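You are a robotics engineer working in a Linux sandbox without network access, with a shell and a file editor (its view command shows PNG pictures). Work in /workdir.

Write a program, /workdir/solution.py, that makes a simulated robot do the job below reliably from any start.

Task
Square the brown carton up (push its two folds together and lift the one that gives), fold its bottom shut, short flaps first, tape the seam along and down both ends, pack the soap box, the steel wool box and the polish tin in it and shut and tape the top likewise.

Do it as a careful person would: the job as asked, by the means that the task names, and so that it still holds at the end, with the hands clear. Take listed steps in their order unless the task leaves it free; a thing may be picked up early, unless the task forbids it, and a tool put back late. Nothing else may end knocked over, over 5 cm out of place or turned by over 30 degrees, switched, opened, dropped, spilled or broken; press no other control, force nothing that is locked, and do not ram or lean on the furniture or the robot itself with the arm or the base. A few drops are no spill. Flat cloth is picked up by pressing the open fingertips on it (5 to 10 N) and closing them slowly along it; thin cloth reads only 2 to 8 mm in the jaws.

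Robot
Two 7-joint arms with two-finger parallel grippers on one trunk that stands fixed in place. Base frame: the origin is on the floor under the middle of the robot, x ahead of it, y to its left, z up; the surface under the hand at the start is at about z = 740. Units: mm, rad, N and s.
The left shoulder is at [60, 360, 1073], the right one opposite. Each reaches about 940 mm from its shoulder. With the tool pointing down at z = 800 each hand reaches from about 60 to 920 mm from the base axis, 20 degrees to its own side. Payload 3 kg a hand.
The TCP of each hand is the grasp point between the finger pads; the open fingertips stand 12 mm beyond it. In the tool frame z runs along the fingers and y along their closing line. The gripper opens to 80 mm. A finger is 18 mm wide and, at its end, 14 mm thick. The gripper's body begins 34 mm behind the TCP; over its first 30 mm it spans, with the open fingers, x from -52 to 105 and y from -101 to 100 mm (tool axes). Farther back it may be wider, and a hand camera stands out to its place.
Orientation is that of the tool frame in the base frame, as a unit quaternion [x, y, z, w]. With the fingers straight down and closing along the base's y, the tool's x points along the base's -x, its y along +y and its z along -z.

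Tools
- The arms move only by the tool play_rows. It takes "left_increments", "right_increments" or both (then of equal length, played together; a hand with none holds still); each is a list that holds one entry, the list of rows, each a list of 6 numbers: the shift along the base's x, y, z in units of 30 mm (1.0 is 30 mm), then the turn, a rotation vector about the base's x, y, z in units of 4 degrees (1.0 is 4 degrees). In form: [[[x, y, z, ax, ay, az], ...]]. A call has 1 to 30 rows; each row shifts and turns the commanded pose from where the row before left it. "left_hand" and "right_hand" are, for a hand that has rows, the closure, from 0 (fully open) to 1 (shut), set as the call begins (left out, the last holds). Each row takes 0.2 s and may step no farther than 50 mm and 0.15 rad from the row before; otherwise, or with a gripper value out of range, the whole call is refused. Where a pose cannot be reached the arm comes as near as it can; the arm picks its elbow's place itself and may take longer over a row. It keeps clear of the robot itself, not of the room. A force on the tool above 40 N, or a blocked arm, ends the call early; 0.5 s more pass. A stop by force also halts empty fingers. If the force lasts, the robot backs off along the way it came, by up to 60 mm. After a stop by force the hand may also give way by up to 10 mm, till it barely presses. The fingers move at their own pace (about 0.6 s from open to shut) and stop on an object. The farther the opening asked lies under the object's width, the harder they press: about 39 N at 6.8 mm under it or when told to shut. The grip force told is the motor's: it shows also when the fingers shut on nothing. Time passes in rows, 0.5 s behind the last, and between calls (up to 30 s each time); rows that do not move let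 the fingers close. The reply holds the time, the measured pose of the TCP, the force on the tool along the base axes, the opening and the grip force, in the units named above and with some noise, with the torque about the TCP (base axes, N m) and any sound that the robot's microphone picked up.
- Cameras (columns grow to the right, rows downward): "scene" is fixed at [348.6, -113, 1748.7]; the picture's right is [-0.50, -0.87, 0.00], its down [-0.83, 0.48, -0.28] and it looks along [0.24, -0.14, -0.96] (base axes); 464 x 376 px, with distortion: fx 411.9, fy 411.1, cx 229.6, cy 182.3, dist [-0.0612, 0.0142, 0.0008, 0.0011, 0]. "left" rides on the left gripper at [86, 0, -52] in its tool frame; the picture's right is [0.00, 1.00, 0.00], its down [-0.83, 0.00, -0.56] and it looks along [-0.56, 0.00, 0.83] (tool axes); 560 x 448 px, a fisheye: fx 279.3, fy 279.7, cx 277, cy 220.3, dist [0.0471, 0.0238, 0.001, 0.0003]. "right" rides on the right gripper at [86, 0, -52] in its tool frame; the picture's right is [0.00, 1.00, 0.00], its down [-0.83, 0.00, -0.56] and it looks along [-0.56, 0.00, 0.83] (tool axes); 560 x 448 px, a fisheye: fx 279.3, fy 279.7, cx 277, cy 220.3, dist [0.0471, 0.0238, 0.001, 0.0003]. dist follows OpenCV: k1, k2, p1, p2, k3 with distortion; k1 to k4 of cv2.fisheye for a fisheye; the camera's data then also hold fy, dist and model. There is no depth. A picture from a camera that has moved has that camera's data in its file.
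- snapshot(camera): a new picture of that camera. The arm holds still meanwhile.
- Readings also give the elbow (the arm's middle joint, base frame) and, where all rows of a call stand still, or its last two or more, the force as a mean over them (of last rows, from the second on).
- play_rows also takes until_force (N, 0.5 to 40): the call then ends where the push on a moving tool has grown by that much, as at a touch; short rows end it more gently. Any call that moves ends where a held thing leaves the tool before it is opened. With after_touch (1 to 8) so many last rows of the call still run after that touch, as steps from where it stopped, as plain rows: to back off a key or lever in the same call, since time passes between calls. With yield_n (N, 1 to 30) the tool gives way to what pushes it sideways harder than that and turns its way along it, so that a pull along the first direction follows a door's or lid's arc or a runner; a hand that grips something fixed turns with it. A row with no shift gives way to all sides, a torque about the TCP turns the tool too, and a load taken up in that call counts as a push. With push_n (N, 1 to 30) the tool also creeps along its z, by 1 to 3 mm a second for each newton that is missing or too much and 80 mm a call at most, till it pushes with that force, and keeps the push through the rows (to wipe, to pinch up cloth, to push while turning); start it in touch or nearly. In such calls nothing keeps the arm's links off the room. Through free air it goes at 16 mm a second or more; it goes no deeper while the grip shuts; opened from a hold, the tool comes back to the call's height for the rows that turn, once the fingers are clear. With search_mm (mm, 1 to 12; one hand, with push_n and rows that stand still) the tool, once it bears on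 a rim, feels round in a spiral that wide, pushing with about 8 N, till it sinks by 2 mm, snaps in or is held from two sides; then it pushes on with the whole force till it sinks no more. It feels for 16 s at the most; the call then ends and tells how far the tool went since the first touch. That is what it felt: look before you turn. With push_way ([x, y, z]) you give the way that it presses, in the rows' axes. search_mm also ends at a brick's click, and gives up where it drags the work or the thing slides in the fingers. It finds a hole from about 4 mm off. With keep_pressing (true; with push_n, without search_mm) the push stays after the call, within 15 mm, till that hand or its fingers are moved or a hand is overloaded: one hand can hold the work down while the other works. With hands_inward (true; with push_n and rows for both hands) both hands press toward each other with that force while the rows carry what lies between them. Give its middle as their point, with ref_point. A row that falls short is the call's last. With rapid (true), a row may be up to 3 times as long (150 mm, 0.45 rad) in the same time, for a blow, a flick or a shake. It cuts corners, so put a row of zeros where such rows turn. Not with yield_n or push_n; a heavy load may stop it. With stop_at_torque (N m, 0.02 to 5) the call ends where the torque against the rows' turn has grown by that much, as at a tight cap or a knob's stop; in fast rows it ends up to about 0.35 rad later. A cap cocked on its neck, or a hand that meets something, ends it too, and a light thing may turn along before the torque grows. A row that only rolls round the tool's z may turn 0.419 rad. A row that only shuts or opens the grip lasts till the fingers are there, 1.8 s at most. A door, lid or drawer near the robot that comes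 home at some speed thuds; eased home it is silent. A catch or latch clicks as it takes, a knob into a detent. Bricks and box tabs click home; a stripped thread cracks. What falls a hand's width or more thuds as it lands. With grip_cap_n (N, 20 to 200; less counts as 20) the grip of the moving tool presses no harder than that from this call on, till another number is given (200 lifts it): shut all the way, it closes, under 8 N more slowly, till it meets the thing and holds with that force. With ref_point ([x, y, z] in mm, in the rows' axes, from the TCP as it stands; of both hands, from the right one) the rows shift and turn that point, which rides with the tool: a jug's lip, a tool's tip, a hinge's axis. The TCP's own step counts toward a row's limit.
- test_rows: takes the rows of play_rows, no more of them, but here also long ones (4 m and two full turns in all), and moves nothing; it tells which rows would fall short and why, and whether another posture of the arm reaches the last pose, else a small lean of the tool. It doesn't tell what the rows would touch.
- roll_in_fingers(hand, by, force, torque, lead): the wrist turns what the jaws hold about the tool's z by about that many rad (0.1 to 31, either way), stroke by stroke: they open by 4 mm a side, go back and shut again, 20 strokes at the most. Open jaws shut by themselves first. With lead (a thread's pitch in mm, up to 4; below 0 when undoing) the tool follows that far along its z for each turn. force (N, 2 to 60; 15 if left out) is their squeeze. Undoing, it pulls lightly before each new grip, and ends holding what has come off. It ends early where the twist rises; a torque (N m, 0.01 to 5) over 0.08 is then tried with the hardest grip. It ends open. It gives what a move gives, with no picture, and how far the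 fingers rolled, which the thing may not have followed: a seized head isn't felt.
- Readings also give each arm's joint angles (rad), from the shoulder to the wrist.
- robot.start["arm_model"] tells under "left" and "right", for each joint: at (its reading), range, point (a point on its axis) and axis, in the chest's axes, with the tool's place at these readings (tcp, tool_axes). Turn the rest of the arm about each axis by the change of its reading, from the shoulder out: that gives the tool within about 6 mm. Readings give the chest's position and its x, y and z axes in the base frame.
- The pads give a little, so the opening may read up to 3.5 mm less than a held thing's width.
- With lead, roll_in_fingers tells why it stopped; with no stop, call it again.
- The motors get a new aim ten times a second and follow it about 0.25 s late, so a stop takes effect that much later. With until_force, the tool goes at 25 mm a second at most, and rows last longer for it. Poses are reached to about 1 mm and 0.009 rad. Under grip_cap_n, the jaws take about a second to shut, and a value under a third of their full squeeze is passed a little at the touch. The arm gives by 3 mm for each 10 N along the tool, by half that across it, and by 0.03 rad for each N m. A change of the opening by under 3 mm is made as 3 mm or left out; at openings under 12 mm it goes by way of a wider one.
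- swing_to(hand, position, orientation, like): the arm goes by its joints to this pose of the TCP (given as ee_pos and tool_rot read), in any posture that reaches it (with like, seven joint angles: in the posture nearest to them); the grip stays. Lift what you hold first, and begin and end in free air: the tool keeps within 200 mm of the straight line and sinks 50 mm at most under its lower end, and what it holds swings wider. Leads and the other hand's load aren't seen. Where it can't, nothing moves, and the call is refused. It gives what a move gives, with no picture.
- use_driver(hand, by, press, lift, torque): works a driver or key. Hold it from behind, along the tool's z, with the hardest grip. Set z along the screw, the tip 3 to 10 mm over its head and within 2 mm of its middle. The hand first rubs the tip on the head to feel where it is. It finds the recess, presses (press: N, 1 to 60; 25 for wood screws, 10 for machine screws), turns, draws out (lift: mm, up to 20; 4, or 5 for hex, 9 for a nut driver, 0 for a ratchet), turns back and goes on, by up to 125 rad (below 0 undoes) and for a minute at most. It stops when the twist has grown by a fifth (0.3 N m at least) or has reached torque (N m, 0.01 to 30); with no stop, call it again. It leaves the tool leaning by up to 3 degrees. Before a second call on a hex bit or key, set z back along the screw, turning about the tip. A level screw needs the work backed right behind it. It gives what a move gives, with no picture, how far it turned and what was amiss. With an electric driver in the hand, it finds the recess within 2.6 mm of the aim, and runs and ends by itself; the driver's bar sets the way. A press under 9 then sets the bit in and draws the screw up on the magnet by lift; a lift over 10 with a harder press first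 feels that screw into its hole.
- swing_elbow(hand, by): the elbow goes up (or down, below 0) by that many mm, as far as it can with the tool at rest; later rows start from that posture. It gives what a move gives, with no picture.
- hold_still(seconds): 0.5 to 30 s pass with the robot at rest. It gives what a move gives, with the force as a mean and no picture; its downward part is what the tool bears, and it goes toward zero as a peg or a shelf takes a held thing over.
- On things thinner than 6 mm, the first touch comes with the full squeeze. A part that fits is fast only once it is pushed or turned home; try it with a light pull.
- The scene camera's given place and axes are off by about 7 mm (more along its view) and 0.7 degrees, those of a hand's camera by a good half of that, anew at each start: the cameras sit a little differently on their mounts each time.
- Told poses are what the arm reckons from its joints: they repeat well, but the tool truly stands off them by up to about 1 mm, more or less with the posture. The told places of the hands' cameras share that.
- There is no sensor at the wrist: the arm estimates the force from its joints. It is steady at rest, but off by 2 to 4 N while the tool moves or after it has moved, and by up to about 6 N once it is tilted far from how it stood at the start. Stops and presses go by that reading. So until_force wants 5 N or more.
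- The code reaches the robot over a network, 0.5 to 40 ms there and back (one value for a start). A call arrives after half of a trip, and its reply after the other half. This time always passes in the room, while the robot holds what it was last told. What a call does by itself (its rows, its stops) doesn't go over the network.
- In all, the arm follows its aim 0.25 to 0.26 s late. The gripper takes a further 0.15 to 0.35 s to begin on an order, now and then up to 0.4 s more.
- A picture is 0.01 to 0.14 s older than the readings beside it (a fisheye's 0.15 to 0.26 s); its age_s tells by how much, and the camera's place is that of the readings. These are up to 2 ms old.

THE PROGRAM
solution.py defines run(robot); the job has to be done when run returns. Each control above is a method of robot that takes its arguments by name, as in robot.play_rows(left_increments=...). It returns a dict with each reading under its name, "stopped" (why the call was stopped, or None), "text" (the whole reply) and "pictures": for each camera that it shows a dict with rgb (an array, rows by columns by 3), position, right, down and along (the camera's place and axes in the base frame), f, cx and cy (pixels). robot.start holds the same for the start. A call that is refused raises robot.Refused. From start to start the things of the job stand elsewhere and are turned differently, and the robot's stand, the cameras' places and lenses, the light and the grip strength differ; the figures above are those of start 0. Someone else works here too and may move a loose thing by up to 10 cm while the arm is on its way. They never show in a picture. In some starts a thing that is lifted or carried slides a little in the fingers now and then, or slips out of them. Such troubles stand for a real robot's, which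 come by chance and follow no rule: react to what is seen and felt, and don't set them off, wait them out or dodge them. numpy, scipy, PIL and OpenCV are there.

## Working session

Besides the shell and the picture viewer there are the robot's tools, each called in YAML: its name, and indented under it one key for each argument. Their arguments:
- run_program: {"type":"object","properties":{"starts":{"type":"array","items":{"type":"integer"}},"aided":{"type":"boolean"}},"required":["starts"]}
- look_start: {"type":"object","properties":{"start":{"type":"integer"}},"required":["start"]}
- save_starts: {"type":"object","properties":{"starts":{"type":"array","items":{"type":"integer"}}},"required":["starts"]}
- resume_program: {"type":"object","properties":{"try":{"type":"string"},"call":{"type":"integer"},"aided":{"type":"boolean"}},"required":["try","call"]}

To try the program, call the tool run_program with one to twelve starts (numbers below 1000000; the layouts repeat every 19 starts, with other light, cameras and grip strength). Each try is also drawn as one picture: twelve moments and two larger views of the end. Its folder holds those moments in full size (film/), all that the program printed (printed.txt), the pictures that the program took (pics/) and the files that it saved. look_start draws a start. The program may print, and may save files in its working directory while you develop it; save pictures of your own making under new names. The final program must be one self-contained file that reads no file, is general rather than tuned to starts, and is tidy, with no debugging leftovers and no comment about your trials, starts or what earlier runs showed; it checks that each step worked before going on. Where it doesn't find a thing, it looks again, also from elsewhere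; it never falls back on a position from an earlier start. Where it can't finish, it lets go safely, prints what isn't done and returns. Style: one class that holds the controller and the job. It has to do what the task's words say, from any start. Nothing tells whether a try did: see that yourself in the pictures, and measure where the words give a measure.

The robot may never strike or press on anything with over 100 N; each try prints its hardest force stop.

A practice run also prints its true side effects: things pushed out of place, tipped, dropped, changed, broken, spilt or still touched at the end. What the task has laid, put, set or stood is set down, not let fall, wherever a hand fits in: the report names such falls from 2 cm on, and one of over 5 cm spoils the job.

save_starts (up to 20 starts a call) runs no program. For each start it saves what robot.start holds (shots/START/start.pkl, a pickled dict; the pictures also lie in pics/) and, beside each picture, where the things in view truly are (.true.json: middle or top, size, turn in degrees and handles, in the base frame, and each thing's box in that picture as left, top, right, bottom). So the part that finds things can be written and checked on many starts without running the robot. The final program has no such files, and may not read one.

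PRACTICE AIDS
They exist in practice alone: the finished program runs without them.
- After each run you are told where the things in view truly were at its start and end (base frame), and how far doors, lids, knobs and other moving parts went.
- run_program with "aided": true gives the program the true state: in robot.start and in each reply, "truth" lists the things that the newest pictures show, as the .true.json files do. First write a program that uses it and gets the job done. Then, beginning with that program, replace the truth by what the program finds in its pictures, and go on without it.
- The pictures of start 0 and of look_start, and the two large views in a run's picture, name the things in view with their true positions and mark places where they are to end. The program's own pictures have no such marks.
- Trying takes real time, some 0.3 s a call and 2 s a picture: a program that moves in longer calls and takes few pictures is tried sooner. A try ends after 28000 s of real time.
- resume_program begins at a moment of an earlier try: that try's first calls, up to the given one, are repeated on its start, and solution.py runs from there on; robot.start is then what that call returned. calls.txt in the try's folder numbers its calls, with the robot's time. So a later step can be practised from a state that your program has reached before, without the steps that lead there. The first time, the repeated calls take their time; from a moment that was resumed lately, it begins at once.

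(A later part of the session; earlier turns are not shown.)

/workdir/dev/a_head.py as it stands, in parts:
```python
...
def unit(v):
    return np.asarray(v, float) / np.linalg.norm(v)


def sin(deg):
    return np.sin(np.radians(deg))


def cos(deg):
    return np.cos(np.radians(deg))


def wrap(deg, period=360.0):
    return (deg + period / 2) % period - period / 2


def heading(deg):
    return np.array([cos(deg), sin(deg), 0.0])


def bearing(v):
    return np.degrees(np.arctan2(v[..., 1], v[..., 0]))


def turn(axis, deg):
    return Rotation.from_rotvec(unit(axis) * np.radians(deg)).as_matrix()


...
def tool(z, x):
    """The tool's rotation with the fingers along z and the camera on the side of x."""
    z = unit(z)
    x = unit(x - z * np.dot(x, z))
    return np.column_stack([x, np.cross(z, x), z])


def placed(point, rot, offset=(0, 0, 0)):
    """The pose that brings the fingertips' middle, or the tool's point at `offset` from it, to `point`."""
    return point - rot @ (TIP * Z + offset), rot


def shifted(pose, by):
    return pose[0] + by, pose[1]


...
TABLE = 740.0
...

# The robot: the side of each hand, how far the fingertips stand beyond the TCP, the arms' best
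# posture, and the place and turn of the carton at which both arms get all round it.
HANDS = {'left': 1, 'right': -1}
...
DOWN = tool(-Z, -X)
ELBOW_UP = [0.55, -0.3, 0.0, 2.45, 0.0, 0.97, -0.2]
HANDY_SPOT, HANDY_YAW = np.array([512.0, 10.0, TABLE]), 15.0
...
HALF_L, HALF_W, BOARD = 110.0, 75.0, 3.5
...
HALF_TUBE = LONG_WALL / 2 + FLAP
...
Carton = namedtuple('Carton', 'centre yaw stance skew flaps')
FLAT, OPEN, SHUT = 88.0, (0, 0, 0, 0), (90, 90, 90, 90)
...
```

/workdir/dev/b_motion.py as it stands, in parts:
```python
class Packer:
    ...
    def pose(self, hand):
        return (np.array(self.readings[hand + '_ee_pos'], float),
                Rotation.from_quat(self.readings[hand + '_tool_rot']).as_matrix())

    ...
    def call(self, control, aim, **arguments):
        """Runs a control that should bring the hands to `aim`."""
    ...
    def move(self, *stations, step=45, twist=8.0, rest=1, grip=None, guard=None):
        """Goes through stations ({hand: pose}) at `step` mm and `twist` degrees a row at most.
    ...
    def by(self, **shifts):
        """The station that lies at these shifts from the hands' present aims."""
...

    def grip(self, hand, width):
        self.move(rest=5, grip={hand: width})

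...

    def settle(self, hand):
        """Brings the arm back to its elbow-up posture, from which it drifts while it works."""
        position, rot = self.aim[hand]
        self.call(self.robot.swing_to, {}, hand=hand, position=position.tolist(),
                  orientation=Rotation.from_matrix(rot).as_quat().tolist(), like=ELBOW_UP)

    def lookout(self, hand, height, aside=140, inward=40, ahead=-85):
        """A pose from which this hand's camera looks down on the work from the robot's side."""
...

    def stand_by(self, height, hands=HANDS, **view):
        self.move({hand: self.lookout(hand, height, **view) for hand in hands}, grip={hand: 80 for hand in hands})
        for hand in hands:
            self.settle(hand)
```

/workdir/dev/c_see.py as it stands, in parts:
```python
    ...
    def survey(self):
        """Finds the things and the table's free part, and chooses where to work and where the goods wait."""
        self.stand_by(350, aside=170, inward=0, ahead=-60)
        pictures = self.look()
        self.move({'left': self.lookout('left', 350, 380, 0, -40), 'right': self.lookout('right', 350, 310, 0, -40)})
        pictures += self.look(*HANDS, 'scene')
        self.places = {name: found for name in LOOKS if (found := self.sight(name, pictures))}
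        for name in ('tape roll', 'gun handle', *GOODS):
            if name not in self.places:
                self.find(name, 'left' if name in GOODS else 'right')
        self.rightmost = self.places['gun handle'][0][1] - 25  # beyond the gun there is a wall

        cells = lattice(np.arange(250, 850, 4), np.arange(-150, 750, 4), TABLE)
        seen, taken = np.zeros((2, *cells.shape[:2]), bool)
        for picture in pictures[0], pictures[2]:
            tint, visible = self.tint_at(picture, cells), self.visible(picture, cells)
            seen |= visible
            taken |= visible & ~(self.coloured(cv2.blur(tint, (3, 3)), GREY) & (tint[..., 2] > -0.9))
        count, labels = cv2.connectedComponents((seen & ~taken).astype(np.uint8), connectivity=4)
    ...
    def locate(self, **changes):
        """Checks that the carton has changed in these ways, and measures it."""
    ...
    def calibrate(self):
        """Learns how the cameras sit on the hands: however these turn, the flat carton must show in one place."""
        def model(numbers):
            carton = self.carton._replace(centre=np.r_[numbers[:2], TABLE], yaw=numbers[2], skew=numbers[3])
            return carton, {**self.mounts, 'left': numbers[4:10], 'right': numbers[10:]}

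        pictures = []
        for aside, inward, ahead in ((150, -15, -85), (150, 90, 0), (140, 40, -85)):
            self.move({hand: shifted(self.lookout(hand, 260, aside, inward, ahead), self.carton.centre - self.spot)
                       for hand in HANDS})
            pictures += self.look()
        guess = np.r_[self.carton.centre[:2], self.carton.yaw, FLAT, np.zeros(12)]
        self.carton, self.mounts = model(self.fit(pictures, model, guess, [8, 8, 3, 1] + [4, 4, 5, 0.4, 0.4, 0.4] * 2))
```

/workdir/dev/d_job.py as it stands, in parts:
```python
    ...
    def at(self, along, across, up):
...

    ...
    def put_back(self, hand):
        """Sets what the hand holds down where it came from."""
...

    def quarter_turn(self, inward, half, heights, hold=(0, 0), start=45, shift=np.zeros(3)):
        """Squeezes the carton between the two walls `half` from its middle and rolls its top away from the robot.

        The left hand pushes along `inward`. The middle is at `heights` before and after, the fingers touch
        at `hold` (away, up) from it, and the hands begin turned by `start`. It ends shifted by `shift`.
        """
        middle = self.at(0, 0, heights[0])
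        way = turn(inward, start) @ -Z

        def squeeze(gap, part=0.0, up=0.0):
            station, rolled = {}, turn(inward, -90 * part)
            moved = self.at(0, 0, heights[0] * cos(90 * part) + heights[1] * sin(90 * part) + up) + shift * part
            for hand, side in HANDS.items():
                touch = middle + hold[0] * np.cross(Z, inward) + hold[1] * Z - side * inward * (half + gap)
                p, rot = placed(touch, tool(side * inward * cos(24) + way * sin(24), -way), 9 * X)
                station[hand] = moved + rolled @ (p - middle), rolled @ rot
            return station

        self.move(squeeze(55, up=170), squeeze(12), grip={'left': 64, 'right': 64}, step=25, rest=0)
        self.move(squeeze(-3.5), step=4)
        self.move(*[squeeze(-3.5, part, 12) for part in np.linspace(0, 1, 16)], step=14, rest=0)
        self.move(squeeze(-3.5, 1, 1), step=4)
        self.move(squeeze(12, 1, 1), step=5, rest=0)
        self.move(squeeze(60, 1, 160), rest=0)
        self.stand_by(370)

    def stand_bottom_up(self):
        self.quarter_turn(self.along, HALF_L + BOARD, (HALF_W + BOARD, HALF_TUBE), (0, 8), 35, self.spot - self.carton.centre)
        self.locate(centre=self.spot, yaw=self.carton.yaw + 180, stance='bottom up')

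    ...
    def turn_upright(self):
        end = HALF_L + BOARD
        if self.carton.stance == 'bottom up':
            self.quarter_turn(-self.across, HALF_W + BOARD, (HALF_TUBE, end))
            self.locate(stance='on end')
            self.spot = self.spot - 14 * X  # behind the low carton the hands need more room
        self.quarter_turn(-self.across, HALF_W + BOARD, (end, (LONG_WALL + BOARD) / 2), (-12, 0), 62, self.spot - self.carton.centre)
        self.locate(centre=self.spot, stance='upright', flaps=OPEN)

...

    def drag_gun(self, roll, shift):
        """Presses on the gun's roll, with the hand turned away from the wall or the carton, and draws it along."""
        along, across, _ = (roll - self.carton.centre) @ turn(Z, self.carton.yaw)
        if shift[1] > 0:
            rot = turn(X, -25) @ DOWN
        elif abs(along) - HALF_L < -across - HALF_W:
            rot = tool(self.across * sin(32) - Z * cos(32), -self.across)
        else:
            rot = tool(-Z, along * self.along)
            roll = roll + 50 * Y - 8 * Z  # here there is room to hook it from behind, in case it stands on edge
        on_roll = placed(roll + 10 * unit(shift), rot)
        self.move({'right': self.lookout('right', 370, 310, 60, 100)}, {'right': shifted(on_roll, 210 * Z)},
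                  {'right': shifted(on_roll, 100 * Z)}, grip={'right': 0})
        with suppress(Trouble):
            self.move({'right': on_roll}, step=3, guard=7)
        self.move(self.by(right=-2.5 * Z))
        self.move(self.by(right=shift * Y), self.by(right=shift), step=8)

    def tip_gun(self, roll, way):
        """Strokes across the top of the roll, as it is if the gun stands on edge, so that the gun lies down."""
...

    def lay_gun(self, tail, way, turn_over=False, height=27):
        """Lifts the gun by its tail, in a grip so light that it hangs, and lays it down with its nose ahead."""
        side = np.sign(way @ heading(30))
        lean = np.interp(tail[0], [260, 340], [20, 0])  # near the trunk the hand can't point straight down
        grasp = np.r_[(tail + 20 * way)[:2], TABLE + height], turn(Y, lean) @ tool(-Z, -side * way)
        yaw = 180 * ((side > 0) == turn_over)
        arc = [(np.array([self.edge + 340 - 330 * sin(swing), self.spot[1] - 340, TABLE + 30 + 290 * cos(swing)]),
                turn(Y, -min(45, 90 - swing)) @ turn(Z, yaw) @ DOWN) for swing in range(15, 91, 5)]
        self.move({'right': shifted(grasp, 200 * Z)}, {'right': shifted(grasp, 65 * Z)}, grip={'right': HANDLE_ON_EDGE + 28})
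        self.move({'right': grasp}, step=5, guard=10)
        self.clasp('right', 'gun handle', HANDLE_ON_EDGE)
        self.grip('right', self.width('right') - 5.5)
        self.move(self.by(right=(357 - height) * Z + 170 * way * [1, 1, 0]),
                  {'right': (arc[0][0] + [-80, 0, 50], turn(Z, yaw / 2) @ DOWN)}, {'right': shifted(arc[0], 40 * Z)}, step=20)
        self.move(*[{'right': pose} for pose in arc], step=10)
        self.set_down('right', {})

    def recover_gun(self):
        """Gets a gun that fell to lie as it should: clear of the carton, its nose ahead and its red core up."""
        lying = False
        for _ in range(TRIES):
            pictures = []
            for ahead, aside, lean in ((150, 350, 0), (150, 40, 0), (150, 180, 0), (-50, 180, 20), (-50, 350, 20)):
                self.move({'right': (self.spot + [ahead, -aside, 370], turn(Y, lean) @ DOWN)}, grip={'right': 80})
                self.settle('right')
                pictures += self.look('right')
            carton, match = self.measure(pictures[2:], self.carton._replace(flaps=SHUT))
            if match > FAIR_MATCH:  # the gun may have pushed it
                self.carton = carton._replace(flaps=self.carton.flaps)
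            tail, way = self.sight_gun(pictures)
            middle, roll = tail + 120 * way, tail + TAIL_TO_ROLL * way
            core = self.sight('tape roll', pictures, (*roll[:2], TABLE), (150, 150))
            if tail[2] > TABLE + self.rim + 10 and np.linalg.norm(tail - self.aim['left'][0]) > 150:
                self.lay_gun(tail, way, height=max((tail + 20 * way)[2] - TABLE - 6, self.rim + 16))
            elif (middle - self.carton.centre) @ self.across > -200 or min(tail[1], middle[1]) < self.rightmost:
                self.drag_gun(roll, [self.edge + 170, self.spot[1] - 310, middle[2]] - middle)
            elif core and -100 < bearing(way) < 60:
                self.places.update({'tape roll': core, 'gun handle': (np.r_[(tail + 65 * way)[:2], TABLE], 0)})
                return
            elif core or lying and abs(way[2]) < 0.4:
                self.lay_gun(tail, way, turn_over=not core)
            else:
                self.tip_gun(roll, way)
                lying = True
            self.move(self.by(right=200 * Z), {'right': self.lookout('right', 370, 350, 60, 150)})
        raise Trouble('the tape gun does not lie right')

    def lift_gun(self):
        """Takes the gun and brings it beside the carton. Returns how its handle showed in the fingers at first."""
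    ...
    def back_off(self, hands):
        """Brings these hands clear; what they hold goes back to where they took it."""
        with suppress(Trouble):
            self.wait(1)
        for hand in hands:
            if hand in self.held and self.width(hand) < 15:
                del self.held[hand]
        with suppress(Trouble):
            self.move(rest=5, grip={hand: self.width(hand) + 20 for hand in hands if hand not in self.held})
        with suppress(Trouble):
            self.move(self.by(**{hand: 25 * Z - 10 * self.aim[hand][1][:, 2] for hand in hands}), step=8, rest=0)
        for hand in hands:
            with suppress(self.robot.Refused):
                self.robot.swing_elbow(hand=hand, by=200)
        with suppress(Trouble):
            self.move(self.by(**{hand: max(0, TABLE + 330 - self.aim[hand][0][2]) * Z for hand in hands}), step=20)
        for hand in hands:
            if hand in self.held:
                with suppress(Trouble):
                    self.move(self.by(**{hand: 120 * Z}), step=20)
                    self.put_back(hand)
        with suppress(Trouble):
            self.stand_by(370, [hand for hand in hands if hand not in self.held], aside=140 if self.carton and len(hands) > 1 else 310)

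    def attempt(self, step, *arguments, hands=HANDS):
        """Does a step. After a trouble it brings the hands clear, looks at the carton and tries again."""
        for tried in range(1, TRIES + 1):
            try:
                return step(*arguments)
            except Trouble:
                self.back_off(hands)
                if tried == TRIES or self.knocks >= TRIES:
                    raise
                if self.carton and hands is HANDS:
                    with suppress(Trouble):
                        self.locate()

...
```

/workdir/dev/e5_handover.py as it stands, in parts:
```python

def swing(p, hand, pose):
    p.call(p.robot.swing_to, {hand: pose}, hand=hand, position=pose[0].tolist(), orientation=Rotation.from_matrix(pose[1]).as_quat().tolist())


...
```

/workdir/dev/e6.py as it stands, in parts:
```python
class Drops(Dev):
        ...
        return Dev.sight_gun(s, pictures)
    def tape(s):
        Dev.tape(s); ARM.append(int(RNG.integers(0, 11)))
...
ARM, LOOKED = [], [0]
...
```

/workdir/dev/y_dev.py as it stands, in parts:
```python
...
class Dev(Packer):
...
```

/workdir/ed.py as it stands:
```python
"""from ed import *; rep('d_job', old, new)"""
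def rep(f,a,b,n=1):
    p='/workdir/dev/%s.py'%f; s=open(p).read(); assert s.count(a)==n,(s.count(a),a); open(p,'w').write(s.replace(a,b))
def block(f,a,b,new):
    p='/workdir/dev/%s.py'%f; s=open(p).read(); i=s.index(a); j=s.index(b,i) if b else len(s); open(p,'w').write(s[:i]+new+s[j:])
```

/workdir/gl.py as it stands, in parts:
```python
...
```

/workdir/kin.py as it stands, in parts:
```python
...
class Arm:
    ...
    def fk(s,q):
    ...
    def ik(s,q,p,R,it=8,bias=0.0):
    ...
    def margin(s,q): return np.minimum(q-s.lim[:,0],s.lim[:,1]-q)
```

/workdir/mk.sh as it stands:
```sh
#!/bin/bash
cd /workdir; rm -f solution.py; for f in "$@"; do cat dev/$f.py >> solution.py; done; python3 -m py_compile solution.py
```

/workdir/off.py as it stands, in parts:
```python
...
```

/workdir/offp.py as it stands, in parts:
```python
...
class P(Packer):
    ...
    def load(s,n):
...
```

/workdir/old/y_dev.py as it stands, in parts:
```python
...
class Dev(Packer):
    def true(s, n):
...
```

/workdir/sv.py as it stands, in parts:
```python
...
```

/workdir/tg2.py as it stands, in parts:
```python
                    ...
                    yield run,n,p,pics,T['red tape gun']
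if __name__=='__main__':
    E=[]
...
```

```bash
cd /workdir && grep -c leant runs/07[0-7]*/log.txt | grep -v ':0'; cat > t24.py <<'E'
from off import *
import kin,mock
A=kin.Arm('right')
def posture(pose):
    q=np.array(ELBOW_UP)
    for _ in range(4): q=A.ik(q+0.7*(np.array(ELBOW_UP)-q),*pose)[0]
    return q
class K(Packer):
    def __init__(s,edge):
        s.edge=edge; s.spot=np.maximum(HANDY_SPOT,(edge+HALF_L)*X); s.carton=Carton(s.spot,15.,'bottom up',0,SHUT); s.held={}
        s.aim={'left':s.lookout('left',370),'right':(s.spot+[-50,-350,370],turn(Y,20)@DOWN)}; s.q=posture(s.aim['right']); s.L=[]
    def width(s,h): return 30
    def settle(s,h,pose=None): s.aim[h]=pose or s.aim[h]; s.q=posture(s.aim[h])
    def play(s,path,grip=None,guard=None):
        for st in path:
            s.q,e=A.ik(s.q,*st['right']); s.L.append([e,A.margin(s.q).min(),A.margin(s.q).argmin()+1,s.q[5],A.fk(s.q)[2][3][1]]); s.aim.update(st)
    def rep(s):
        L=np.array(s.L); return 'e%.0f m%.2f(j%d) w%.2f y%.0f'%(L[:,0].max(),L[:,1].min(),L[L[:,1].argmin(),2],L[:,3].min(),L[:,4].min())
if __name__=='__main__':
  for edge in (278,378,478):
    for yaw in (-150,-88,-55,0,70,115,125,177):
        o=[]
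        for over in (False,True):
            k=K(edge); way=heading(yaw); tail=np.array([edge+170,-300,769.])-120*way; k.lay_gun(tail,way,over); k.move(k.by(right=200*Z)); o.append(k.rep())
        k=K(edge); k.tip_gun(tail+190*way,way); k.move(k.by(right=200*Z)); o.append(k.rep())
        print(edge,yaw,*o,sep=' | ')
E
python3 t24.py
```

```text
278 | -150 | e218 m0.00(j4) w-0.09 y-502 | e484 m0.00(j4) w-0.58 y-418 | e0 m0.04(j4) w0.30 y-442
278 | -88 | e221 m0.00(j4) w-0.10 y-496 | e484 m0.00(j4) w-0.58 y-423 | e0 m0.14(j4) w0.38 y-377
278 | -55 | e484 m0.00(j4) w-0.58 y-380 | e220 m0.00(j4) w-0.10 y-496 | e0 m0.28(j4) w0.42 y-380
278 | 0 | e484 m0.00(j4) w-0.58 y-416 | e217 m0.00(j4) w-0.09 y-504 | e0 m0.50(j4) w0.43 y-375
278 | 70 | e484 m0.00(j4) w-0.58 y-429 | e214 m0.00(j4) w-0.09 y-508 | e0 m0.25(j4) w0.33 y-415
278 | 115 | e484 m0.00(j4) w-0.58 y-449 | e218 m0.00(j4) w-0.09 y-501 | e0 m0.05(j4) w0.28 y-385
278 | 125 | e211 m0.00(j4) w-0.09 y-514 | e484 m0.00(j4) w-0.58 y-428 | e0 m0.02(j4) w0.27 y-388
278 | 177 | e215 m0.00(j4) w-0.09 y-507 | e484 m0.00(j4) w-0.58 y-419 | e0 m0.05(j4) w0.28 y-418
378 | -150 | e0 m0.10(j4) w-0.08 y-414 | e8 m0.00(j7) w-0.14 y-440 | e0 m0.34(j4) w0.40 y-403
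378 | -88 | e0 m0.10(j4) w-0.09 y-404 | e9 m0.00(j7) w-0.14 y-440 | e0 m0.45(j4) w0.47 y-379
378 | -55 | e9 m0.00(j7) w-0.16 y-440 | e0 m0.11(j4) w-0.09 y-398 | e0 m0.61(j4) w0.53 y-374
378 | 0 | e8 m0.00(j7) w-0.13 y-440 | e0 m0.10(j4) w-0.09 y-406 | e0 m0.84(j4) w0.57 y-370
378 | 70 | e6 m0.00(j7) w-0.11 y-440 | e0 m0.10(j4) w-0.08 y-423 | e0 m0.56(j4) w0.44 y-376
378 | 115 | e8 m0.00(j7) w-0.13 y-440 | e0 m0.10(j4) w-0.08 y-411 | e0 m0.35(j4) w0.36 y-378
378 | 125 | e0 m0.09(j4) w-0.08 y-430 | e6 m0.00(j7) w-0.11 y-440 | e0 m0.32(j4) w0.35 y-379
378 | 177 | e0 m0.10(j4) w-0.08 y-424 | e7 m0.00(j7) w-0.12 y-440 | e0 m0.35(j4) w0.36 y-389
478 | -150 | e1 m0.18(j6) w-0.40 y-362 | e0 m0.18(j6) w-0.40 y-369 | e0 m0.67(j4) w0.54 y-363
478 | -88 | e0 m0.17(j6) w-0.41 y-360 | e0 m0.18(j6) w-0.40 y-367 | e0 m0.56(j7) w0.60 y-362
478 | -55 | e0 m0.18(j6) w-0.40 y-361 | e0 m0.14(j6) w-0.43 y-363 | e0 m0.97(j4) w0.67 y-354
478 | 0 | e0 m0.18(j6) w-0.40 y-371 | e0 m0.16(j6) w-0.41 y-361 | e0 m1.06(j2) w0.75 y-349
478 | 70 | e0 m0.17(j6) w-0.40 y-387 | e1 m0.18(j6) w-0.40 y-358 | e0 m0.90(j4) w0.58 y-355
478 | 115 | e0 m0.18(j6) w-0.40 y-369 | e0 m0.17(j6) w-0.40 y-359 | e0 m0.68(j4) w0.48 y-359
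478 | 125 | e0 m0.18(j6) w-0.40 y-357 | e0 m0.17(j6) w-0.40 y-389 | e0 m0.65(j4) w0.47 y-361
478 | 177 | e1 m0.18(j6) w-0.40 y-361 | e0 m0.17(j6) w-0.40 y-380 | e0 m0.69(j4) w0.49 y-367
```

```bash
cd /workdir && python3 - <<'E'
from ed import *
block('d_job',"        arc = [(np.array([self.edge + 340","        self.move({'right': shifted(grasp, 200 * Z)}",'''        nose = np.array([max(self.edge + 340, 675), self.spot[1] - 340, TABLE + 30])
        arc = [(nose + [-330 * sin(swing), 0, 290 * cos(swing)], turn(Y, min(2 * swing - 70, 10)) @ turn(Z, yaw) @ DOWN)
               for swing in range(15, 91, 5)]
''')
E
python3 t24.py | awk 'NR%2==1'; python3 gl.py 078_start101 279 283;  python3 gl.py 078_start37 222 228; python3 gl.py 078_start62 238 262 | tail -12
```

```text
278 | -150 | e0 m0.08(j7) w0.07 y-541 | e0 m0.07(j4) w-0.01 y-418 | e0 m0.04(j4) w0.30 y-442
278 | -55 | e0 m0.07(j4) w-0.01 y-390 | e0 m0.08(j4) w0.04 y-509 | e0 m0.28(j4) w0.42 y-380
278 | 70 | e0 m0.08(j4) w0.01 y-474 | e0 m0.08(j4) w0.09 y-547 | e0 m0.25(j4) w0.33 y-415
278 | 125 | e0 m0.09(j4) w0.12 y-497 | e0 m0.07(j4) w0.01 y-463 | e0 m0.02(j4) w0.27 y-388
378 | -150 | e0 m0.20(j4) w0.03 y-476 | e0 m0.20(j4) w0.01 y-391 | e0 m0.34(j4) w0.40 y-403
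378 | -55 | e0 m0.20(j4) w0.01 y-380 | e0 m0.20(j4) w0.02 y-438 | e0 m0.61(j4) w0.53 y-374
378 | 70 | e0 m0.20(j4) w0.02 y-427 | e0 m0.19(j7) w0.03 y-497 | e0 m0.56(j4) w0.44 y-376
378 | 125 | e0 m0.15(j7) w0.03 y-508 | e0 m0.20(j4) w0.02 y-425 | e0 m0.32(j4) w0.35 y-379
478 | -150 | e0 m0.52(j4) w0.09 y-362 | e0 m0.52(j4) w0.09 y-370 | e0 m0.67(j4) w0.54 y-363
478 | -55 | e0 m0.52(j4) w0.09 y-366 | e0 m0.52(j4) w0.09 y-360 | e0 m0.97(j4) w0.67 y-354
478 | 70 | e0 m0.52(j4) w0.09 y-379 | e0 m0.52(j7) w0.09 y-363 | e0 m0.90(j4) w0.58 y-355
478 | 125 | e0 m0.48(j7) w0.09 y-367 | e0 m0.52(j4) w0.09 y-380 | e0 m0.65(j4) w0.47 y-361
279 [698,-391,768] F [1,-1,0] w22 g32 L-0 [548,-362,767] y176 t176   
280 [636,-330,1092] F [3,0,-5] w22 g19 L0 [682,-314,945] y-1 t76   
281 [445,-331,932] F [2,0,1] w22 g19 L2 [572,-316,848] y-1 t36   
282 [391,-331,773] F [0,0,-3] w22 g18 L-2 [546,-316,770] y-1 t1   
283 [391,-330,773] F [0,0,-3] w22 g18 L-2 [547,-316,770] y-1 t1   
222 [530,-250,767] F [0,0,1] w23 g20 L1 [425,-332,769] y-150 t0   
223 [475,-330,1099] F [-1,2,-3] w22 g12 L2 [515,-351,967] y-48 t76   
224 [537,-330,1091] F [-1,-1,-3] w22 g12 L1 [568,-314,950] y-1 t78   
225 [346,-330,931] F [1,1,0] w23 g14 L-1 [463,-320,846] y-4 t35   
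226 [292,-330,774] F [0,0,4] w22 g12 L0 [434,-314,770] y0 t2   
227 [292,-330,774] F [0,0,4] w22 g12 L0 [434,-314,770] y0 t2   
228 [291,-330,773] F [1,1,1] w42 g0 L0 [432,-314,769] y0 t0   
248 [339,-332,900] F [2,-1,0] w42 g0 L1 [492,-316,769] y0 t0   
249 [339,-332,900] F [2,-1,0] w62 g0 L1 [492,-316,769] y0 t0   
250 [339,-332,901] F [2,-1,0] w62 g0 L1 [492,-316,769] y0 t0  OUT 
252 [339,-332,901] F [2,-1,0] w62 g0 L1 [492,-316,769] y0 t0  OUT 
253 [339,-332,901] F [2,-1,0] w80 g0 L1 [492,-316,769] y0 t0  OUT 
254 [349,-332,904] F [1,0,-1] w80 g0 L1 [492,-316,769] y0 t0  OUT 
256 [349,-332,904] F [1,0,0] w80 g0 L1 [492,-316,769] y0 t0   
257 [349,-332,904] F [1,0,0] w80 g0 L1 [492,-316,769] y0 t0   
258 [349,-332,905] F [1,0,0] w80 g0 L1 [492,-316,769] y0 t0  OUT 
260 [349,-332,905] F [1,0,0] w80 g0 L1 [492,-316,769] y0 t0  OUT 
261 [349,-332,905] F [1,0,0] w80 g0 L1 [492,-316,769] y0 t0  OUT 
262 [359,-332,909] F [0,-1,-1] w80 g0 L0 [492,-316,769] y0 t0  OUT 
```

```bash
cd /workdir && python3 - <<'E'
import json,glob
for i in range(19):
    for f in glob.glob(f'shots/{i}/pics/*.true.json'):
        T=json.load(open(f)); T=T if isinstance(T,list) else T.get('things',T)
        g=[t for t in T if 'gun' in t['name']]
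        if g: print(i,[int(v) for v in g[0]['centre'][:2]],end='; '); break
from ed import *
rep('b_motion','''    def settle(self, hand):
        """Brings the arm back to its elbow-up posture, from which it drifts while it works."""
        position, rot = self.aim[hand]
        self.call(self.robot.swing_to, {}, hand=hand, position=position.tolist(),
                  orientation=Rotation.from_matrix(rot).as_quat().tolist(), like=ELBOW_UP)
''','''    def swing(self, hand, pose):
        """Brings the arm to a pose in its elbow-up posture, from which it drifts while it works."""
        self.call(self.robot.swing_to, {hand: pose}, hand=hand, position=pose[0].tolist(),
                  orientation=Rotation.from_matrix(pose[1]).as_quat().tolist(), like=ELBOW_UP)
''')
rep('b_motion',"            self.settle(hand)","            self.swing(hand, self.aim[hand])")
rep('d_job','''        self.move(self.by(right=(357 - height) * Z + 170 * way * [1, 1, 0]),
                  {'right': (arc[0][0] + [-80, 0, 50], turn(Z, yaw / 2) @ DOWN)}, {'right': shifted(arc[0], 40 * Z)}, step=20)
''','''        self.move(self.by(right=(357 - height) * Z + 170 * way * [1, 1, 0]), step=20, rest=0)
        for rot in self.aim['right'][1], turn(Z, yaw / 2) @ DOWN, arc[0][1]:
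            self.move({'right': (arc[0][0] + [-30, 0, 50], rot)}, step=20)
            self.swing('right', self.aim['right'])
''')
s=open('t24.py').read().replace('def settle','def swing'); open('t24.py','w').write(s)
E
echo; python3 t24.py
```

```text
0 [574, -586]; 1 [674, -436]; 3 [524, -486]; 4 [624, -436]; 5 [574, -536]; 6 [624, -386]; 7 [674, -386]; 8 [674, -386]; 9 [574, -536]; 10 [574, -536]; 11 [724, -386]; 13 [624, -436]; 14 [624, -436]; 15 [624, -536]; 16 [624, -436]; 17 [574, -486]; 18 [524, -536]; 
278 | -150 | e0 m0.08(j7) w0.07 y-540 | e0 m0.07(j4) w-0.01 y-418 | e0 m0.04(j4) w0.30 y-442
278 | -88 | e0 m0.08(j7) w0.07 y-540 | e0 m0.07(j4) w-0.01 y-423 | e0 m0.14(j4) w0.38 y-377
278 | -55 | e0 m0.07(j4) w-0.01 y-402 | e0 m0.08(j7) w0.06 y-540 | e0 m0.28(j4) w0.42 y-380
278 | 0 | e0 m0.01(j4) w-0.01 y-405 | e0 m0.01(j4) w0.03 y-540 | e0 m0.50(j4) w0.43 y-375
278 | 70 | e0 m0.07(j4) w-0.01 y-429 | e0 m0.08(j7) w0.07 y-540 | e0 m0.25(j4) w0.33 y-415
278 | 115 | e0 m0.07(j4) w-0.01 y-449 | e0 m0.08(j7) w0.07 y-540 | e0 m0.05(j4) w0.28 y-385
278 | 125 | e0 m0.08(j7) w0.07 y-540 | e0 m0.07(j4) w-0.01 y-402 | e0 m0.02(j4) w0.27 y-388
278 | 177 | e0 m0.08(j7) w0.07 y-540 | e0 m0.07(j4) w-0.01 y-419 | e0 m0.05(j4) w0.28 y-418
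378 | -150 | e0 m0.16(j7) w0.03 y-505 | e0 m0.20(j4) w0.01 y-389 | e0 m0.34(j4) w0.40 y-403
378 | -88 | e0 m0.16(j7) w0.03 y-505 | e0 m0.20(j4) w0.01 y-383 | e0 m0.45(j4) w0.47 y-379
378 | -55 | e0 m0.20(j4) w0.01 y-383 | e0 m0.16(j7) w0.03 y-505 | e0 m0.61(j4) w0.53 y-374
378 | 0 | e0 m0.20(j4) w0.01 y-383 | e0 m0.16(j7) w0.03 y-505 | e0 m0.84(j4) w0.57 y-370
378 | 70 | e0 m0.20(j4) w0.01 y-383 | e0 m0.16(j7) w0.03 y-505 | e0 m0.56(j4) w0.44 y-376
378 | 115 | e0 m0.20(j4) w0.01 y-383 | e0 m0.16(j7) w0.03 y-505 | e0 m0.35(j4) w0.36 y-378
378 | 125 | e0 m0.16(j7) w0.03 y-505 | e0 m0.20(j4) w0.01 y-383 | e0 m0.32(j4) w0.35 y-379
378 | 177 | e0 m0.16(j7) w0.03 y-505 | e0 m0.20(j4) w0.01 y-391 | e0 m0.35(j4) w0.36 y-389
478 | -150 | e0 m0.41(j7) w0.09 y-377 | e0 m0.52(j4) w0.09 y-368 | e0 m0.67(j4) w0.54 y-363
478 | -88 | e0 m0.41(j7) w0.09 y-377 | e0 m0.52(j4) w0.09 y-368 | e0 m0.56(j7) w0.60 y-362
478 | -55 | e0 m0.52(j4) w0.09 y-368 | e0 m0.41(j7) w0.09 y-377 | e0 m0.97(j4) w0.67 y-354
478 | 0 | e0 m0.52(j4) w0.09 y-368 | e0 m0.41(j7) w0.09 y-377 | e0 m1.06(j2) w0.75 y-349
478 | 70 | e0 m0.52(j4) w0.09 y-368 | e0 m0.41(j7) w0.09 y-377 | e0 m0.90(j4) w0.58 y-355
478 | 115 | e0 m0.52(j4) w0.09 y-368 | e0 m0.41(j7) w0.09 y-377 | e0 m0.68(j4) w0.48 y-359
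478 | 125 | e0 m0.41(j7) w0.09 y-377 | e0 m0.52(j4) w0.09 y-368 | e0 m0.65(j4) w0.47 y-361
478 | 177 | e0 m0.41(j7) w0.09 y-377 | e0 m0.52(j4) w0.09 y-368 | e0 m0.69(j4) w0.49 y-367
```

```bash
cd /workdir && python3 - <<'E'
from ed import *
rep('b_motion','''        self.call(self.robot.swing_to, {hand: pose}, hand=hand, position=pose[0].tolist(),
                  orientation=Rotation.from_matrix(pose[1]).as_quat().tolist(), like=ELBOW_UP)
''','''        position, rot = pose
        wrist = np.radians(wrap(HANDS[hand] * bearing(-rot[:, 0]) + 73) - 45)
        self.call(self.robot.swing_to, {hand: pose}, hand=hand, position=position.tolist(),
                  orientation=Rotation.from_matrix(rot).as_quat().tolist(), like=[*ELBOW_UP, float(wrist)])
''')
rep('a_head',"0.0, 0.97, -0.2]","0.0, 0.97]")
rep('d_job',"turn(Z, yaw / 2) @ DOWN, arc[0][1]:","turn(Z, yaw / 2) @ DOWN, turn(Z, yaw) @ DOWN:")
rep('d_job',"        self.move(*[{'right': pose} for pose in arc], step=10)","        self.move(*[{'right': pose} for pose in (shifted(arc[0], 40 * Z), *arc)], step=10)")
s=open('t24.py').read().replace("q=np.array(ELBOW_UP)\n","q=L=np.r_[ELBOW_UP,np.radians(wrap(-bearing(-pose[1][:,0])+73)-45)]\n").replace("np.array(ELBOW_UP)-q","L-q"); open('t24.py','w').write(s)
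E
python3 t24.py
```

```text
278 | -150 | e0 m0.07(j4) w0.00 y-441 | e0 m0.07(j4) w0.00 y-441 | e0 m0.04(j4) w0.30 y-459
278 | -88 | e0 m0.07(j4) w0.00 y-441 | e0 m0.07(j4) w0.00 y-441 | e0 m0.14(j4) w0.38 y-386
278 | -55 | e0 m0.07(j4) w0.00 y-441 | e0 m0.07(j4) w0.00 y-441 | e0 m0.28(j4) w0.42 y-392
278 | 0 | e0 m0.01(j4) w0.00 y-441 | e0 m0.01(j4) w0.00 y-441 | e0 m0.50(j4) w0.43 y-383
278 | 70 | e0 m0.07(j4) w0.00 y-442 | e0 m0.07(j4) w0.00 y-442 | e0 m0.25(j4) w0.33 y-427
278 | 115 | e0 m0.07(j4) w0.00 y-466 | e0 m0.07(j4) w0.00 y-466 | e0 m0.05(j4) w0.27 y-397
278 | 125 | e0 m0.07(j4) w0.00 y-441 | e0 m0.07(j4) w0.00 y-441 | e0 m0.02(j4) w0.27 y-400
278 | 177 | e0 m0.07(j4) w0.00 y-441 | e0 m0.07(j4) w0.00 y-441 | e0 m0.05(j4) w0.28 y-433
378 | -150 | e0 m0.20(j4) w0.01 y-413 | e0 m0.20(j4) w0.01 y-413 | e0 m0.34(j4) w0.41 y-416
378 | -88 | e0 m0.20(j4) w0.01 y-413 | e0 m0.20(j4) w0.01 y-413 | e0 m0.45(j4) w0.48 y-388
378 | -55 | e0 m0.20(j4) w0.01 y-413 | e0 m0.20(j4) w0.01 y-413 | e0 m0.61(j4) w0.53 y-379
378 | 0 | e0 m0.20(j4) w0.01 y-413 | e0 m0.20(j4) w0.01 y-413 | e0 m0.84(j4) w0.57 y-375
378 | 70 | e0 m0.20(j4) w0.01 y-413 | e0 m0.20(j4) w0.01 y-413 | e0 m0.56(j4) w0.44 y-383
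378 | 115 | e0 m0.20(j4) w0.01 y-413 | e0 m0.20(j4) w0.01 y-413 | e0 m0.35(j4) w0.36 y-386
378 | 125 | e0 m0.20(j4) w0.01 y-413 | e0 m0.20(j4) w0.01 y-413 | e0 m0.32(j4) w0.35 y-387
378 | 177 | e0 m0.20(j4) w0.01 y-413 | e0 m0.20(j4) w0.01 y-413 | e0 m0.35(j4) w0.36 y-400
478 | -150 | e0 m0.42(j7) w0.09 y-376 | e0 m0.52(j4) w0.09 y-376 | e0 m0.67(j4) w0.54 y-366
478 | -88 | e0 m0.42(j7) w0.09 y-376 | e0 m0.52(j4) w0.09 y-376 | e0 m0.56(j7) w0.61 y-362
478 | -55 | e0 m0.52(j4) w0.09 y-376 | e0 m0.42(j7) w0.09 y-376 | e0 m0.98(j4) w0.68 y-354
478 | 0 | e0 m0.52(j4) w0.09 y-376 | e0 m0.42(j7) w0.09 y-376 | e0 m1.06(j2) w0.76 y-348
478 | 70 | e0 m0.52(j4) w0.09 y-376 | e0 m0.42(j7) w0.09 y-376 | e0 m0.90(j4) w0.58 y-355
478 | 115 | e0 m0.52(j4) w0.09 y-376 | e0 m0.42(j7) w0.09 y-376 | e0 m0.68(j4) w0.49 y-361
478 | 125 | e0 m0.42(j7) w0.09 y-376 | e0 m0.52(j4) w0.09 y-376 | e0 m0.65(j4) w0.48 y-363
478 | 177 | e0 m0.42(j7) w0.09 y-376 | e0 m0.52(j4) w0.09 y-376 | e0 m0.69(j4) w0.50 y-369
```

```bash
cd /workdir && python3 - <<'E'
from ed import *
rep('b_motion','''        wrist = np.radians(wrap(HANDS[hand] * bearing(-rot[:, 0]) + 73) - 45)
''','''        inward = bearing((position - SHOULDER * [1, HANDS[hand], 1]) * [1, -HANDS[hand], 1])
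        like = np.radians([inward, *ELBOW_UP, wrap(inward + HANDS[hand] * bearing(-rot[:, 0]) + 45) - 45])
''')
rep('b_motion',"like=[*ELBOW_UP, float(wrist)])","like=like.tolist())")
rep('a_head',"ELBOW_UP = [0.55, -0.3, 0.0, 2.45, 0.0, 0.97]","SHOULDER, ELBOW_UP = np.array([60.0, 360.0, 1073.0]), (-17, 0, 140, 0, 56)")
rep('a_head',"""# The robot: the side of each hand, how far the fingertips stand beyond the TCP, the arms' best
# posture, and the place and turn of the carton at which both arms get all round it.""","""# The robot: the side of each hand, how far the fingertips stand beyond the TCP, the left shoulder, the best
# angles of the middle joints, and the place and turn of the carton at which both arms get all round it.""")
rep('d_job','''                self.move({'right': (self.spot + [ahead, -aside, 370], turn(Y, lean) @ DOWN)}, grip={'right': 80})
                self.settle('right')
''','''                self.swing('right', (self.spot + [ahead, -aside, 370], turn(Y, lean) @ DOWN))
''')
rep('d_job','''            pictures = []
            for ahead, aside, lean''','''            self.grip('right', 80)
            pictures = []
            for ahead, aside, lean''')
rep('d_job',"            self.move(self.by(right=200 * Z), {'right': self.lookout('right', 370, 350, 60, 150)})\n","            self.move(self.by(right=220 * Z))\n")
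rep('d_job',"elif (middle - self.carton.centre) @ self.across > -200 or min(tail[1], middle[1]) < self.rightmost:","elif max((middle - [self.carton.centre, self.spot]) @ self.across) > -200 or min(tail[1], middle[1]) < self.rightmost:")
rep('d_job','''not in self.places:
            self.lift_gun()''','''not in self.places:
            self.stand_by(370, ['left'], aside=380)
            self.lift_gun()''')
rep('d_job',"(HALF_TUBE, end))\n            self.locate(stance='on end')","(HALF_TUBE, end), (0, 0), 45)\n            self.locate(centre=self.spot, stance='on end')")
rep('d_job',", 62, self.spot - self.carton.centre)",", 62)")
rep('d_job',", 35, self.spot - self.carton.centre)",", 35)")
rep('d_job',"heights, hold=(0, 0), start=45, shift=np.zeros(3)):","heights, hold, start):")
rep('d_job',"It ends shifted by `shift`.","It ends on the work spot.")
rep('d_job',"        middle = self.at(0, 0, heights[0])\n","        middle, shift = self.at(0, 0, heights[0]), self.spot - self.carton.centre\n")
block('d_job',"        for hand in hands:\n            if hand in self.held:\n                with","    def attempt",'''        aside = 140 if self.carton and len(hands) > 1 else 310
        for hand in hands:
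            with suppress(Trouble):
                if hand in self.held:
                    self.move(self.by(**{hand: 120 * Z}), step=20)
                    self.put_back(hand)
                else:
                    self.swing(hand, self.lookout(hand, 370, aside))
        with suppress(Trouble):
            self.stand_by(370, [hand for hand in hands if hand not in self.held], aside=aside)

''')
s=open('t24.py').read().replace("q=L=np.r_[ELBOW_UP,np.radians(wrap(-bearing(-pose[1][:,0])+73)-45)]","i=bearing(pose[0]-SHOULDER*[1,-1,1]); q=L=np.radians(np.r_[i,ELBOW_UP,wrap(i-bearing(-pose[1][:,0])+45)-45])"); open('t24.py','w').write(s)
rep('e6',"    def tape(s):","    def put_back(s, hand):\n        Dev.put_back(s, hand); LOOKED[0] = 0\n    def tape(s):")
E
grep -n "settle" dev/[a-d]_*.py; python3 t24.py | awk 'NR%3==1'; python3 sv.py 078_start106 3 0.7 $(ls runs/078_start106/snap_{19[5-9],20}*.pkl | tail -6 | sed 's/.*snap_//; s/_.*//')
```

```text
278 | -150 | e0 m0.07(j4) w-0.01 y-375 | e0 m0.07(j4) w-0.01 y-375 | e0 m0.03(j4) w0.30 y-398
278 | 0 | e0 m0.01(j4) w-0.01 y-375 | e0 m0.01(j4) w-0.01 y-375 | e0 m0.50(j4) w0.43 y-358
278 | 125 | e0 m0.07(j4) w-0.01 y-375 | e0 m0.07(j4) w-0.01 y-375 | e0 m0.03(j4) w0.28 y-360
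378 | -88 | e0 m0.20(j4) w0.01 y-364 | e0 m0.20(j4) w0.01 y-364 | e0 m0.45(j4) w0.47 y-366
378 | 70 | e0 m0.20(j4) w0.01 y-371 | e0 m0.20(j4) w0.01 y-371 | e0 m0.56(j4) w0.44 y-359
378 | 177 | e0 m0.20(j4) w0.01 y-363 | e0 m0.20(j4) w0.01 y-363 | e0 m0.35(j4) w0.36 y-363
478 | -55 | e0 m0.52(j4) w0.09 y-360 | e0 m0.52(j4) w0.09 y-368 | e0 m0.97(j4) w0.66 y-362
478 | 115 | e0 m0.52(j4) w0.09 y-385 | e0 m0.52(j4) w0.09 y-385 | e0 m0.66(j7) w0.48 y-357
```

View /workdir/v/a.png

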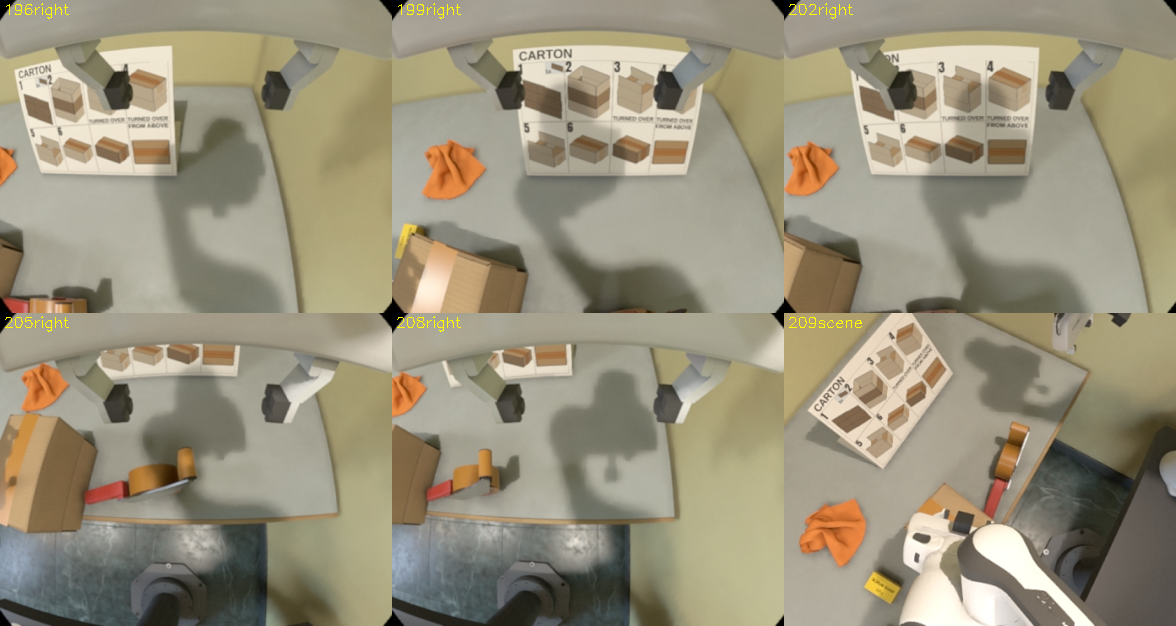

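```bash
cd /workdir && python3 - <<'E'
from ed import *
block('d_job','    def drag_gun',"        self.move({'right': self.lookout('right', 370, 310, 60, 100)}",'''    def drag_gun(self, roll, shift):
        """Presses on the gun's roll, with the hand turned away from the wall or the carton, and draws it along.

        Where there is room it presses behind the roll's middle, which also hooks a roll that stands on edge.
        """
        along, across, _ = (roll - self.carton.centre) @ turn(Z, self.carton.yaw)
        if shift[1] > 0:
            rot, behind = turn(X, -25) @ DOWN, 0
        elif abs(along) - HALF_L < -across - HALF_W:
            rot, behind = tool(self.across * sin(32) - Z * cos(32), -self.across), np.clip(-across - HALF_W - 50, 0, 50)
        else:
            rot, behind = tool(-Z, along * self.along), 50
        on_roll = placed(roll + 10 * unit(shift) + behind * Y - 8 * Z, rot)
''')
rep('d_job','''(150, 150))
            if tail[2]''','''(150, 150))
            core = core and np.linalg.norm((core[0] - roll)[:2]) < 55 and core
            if tail[2]''')
E
./mk.sh $(cat parts) y_dev e6
```

```text
(no output)
```

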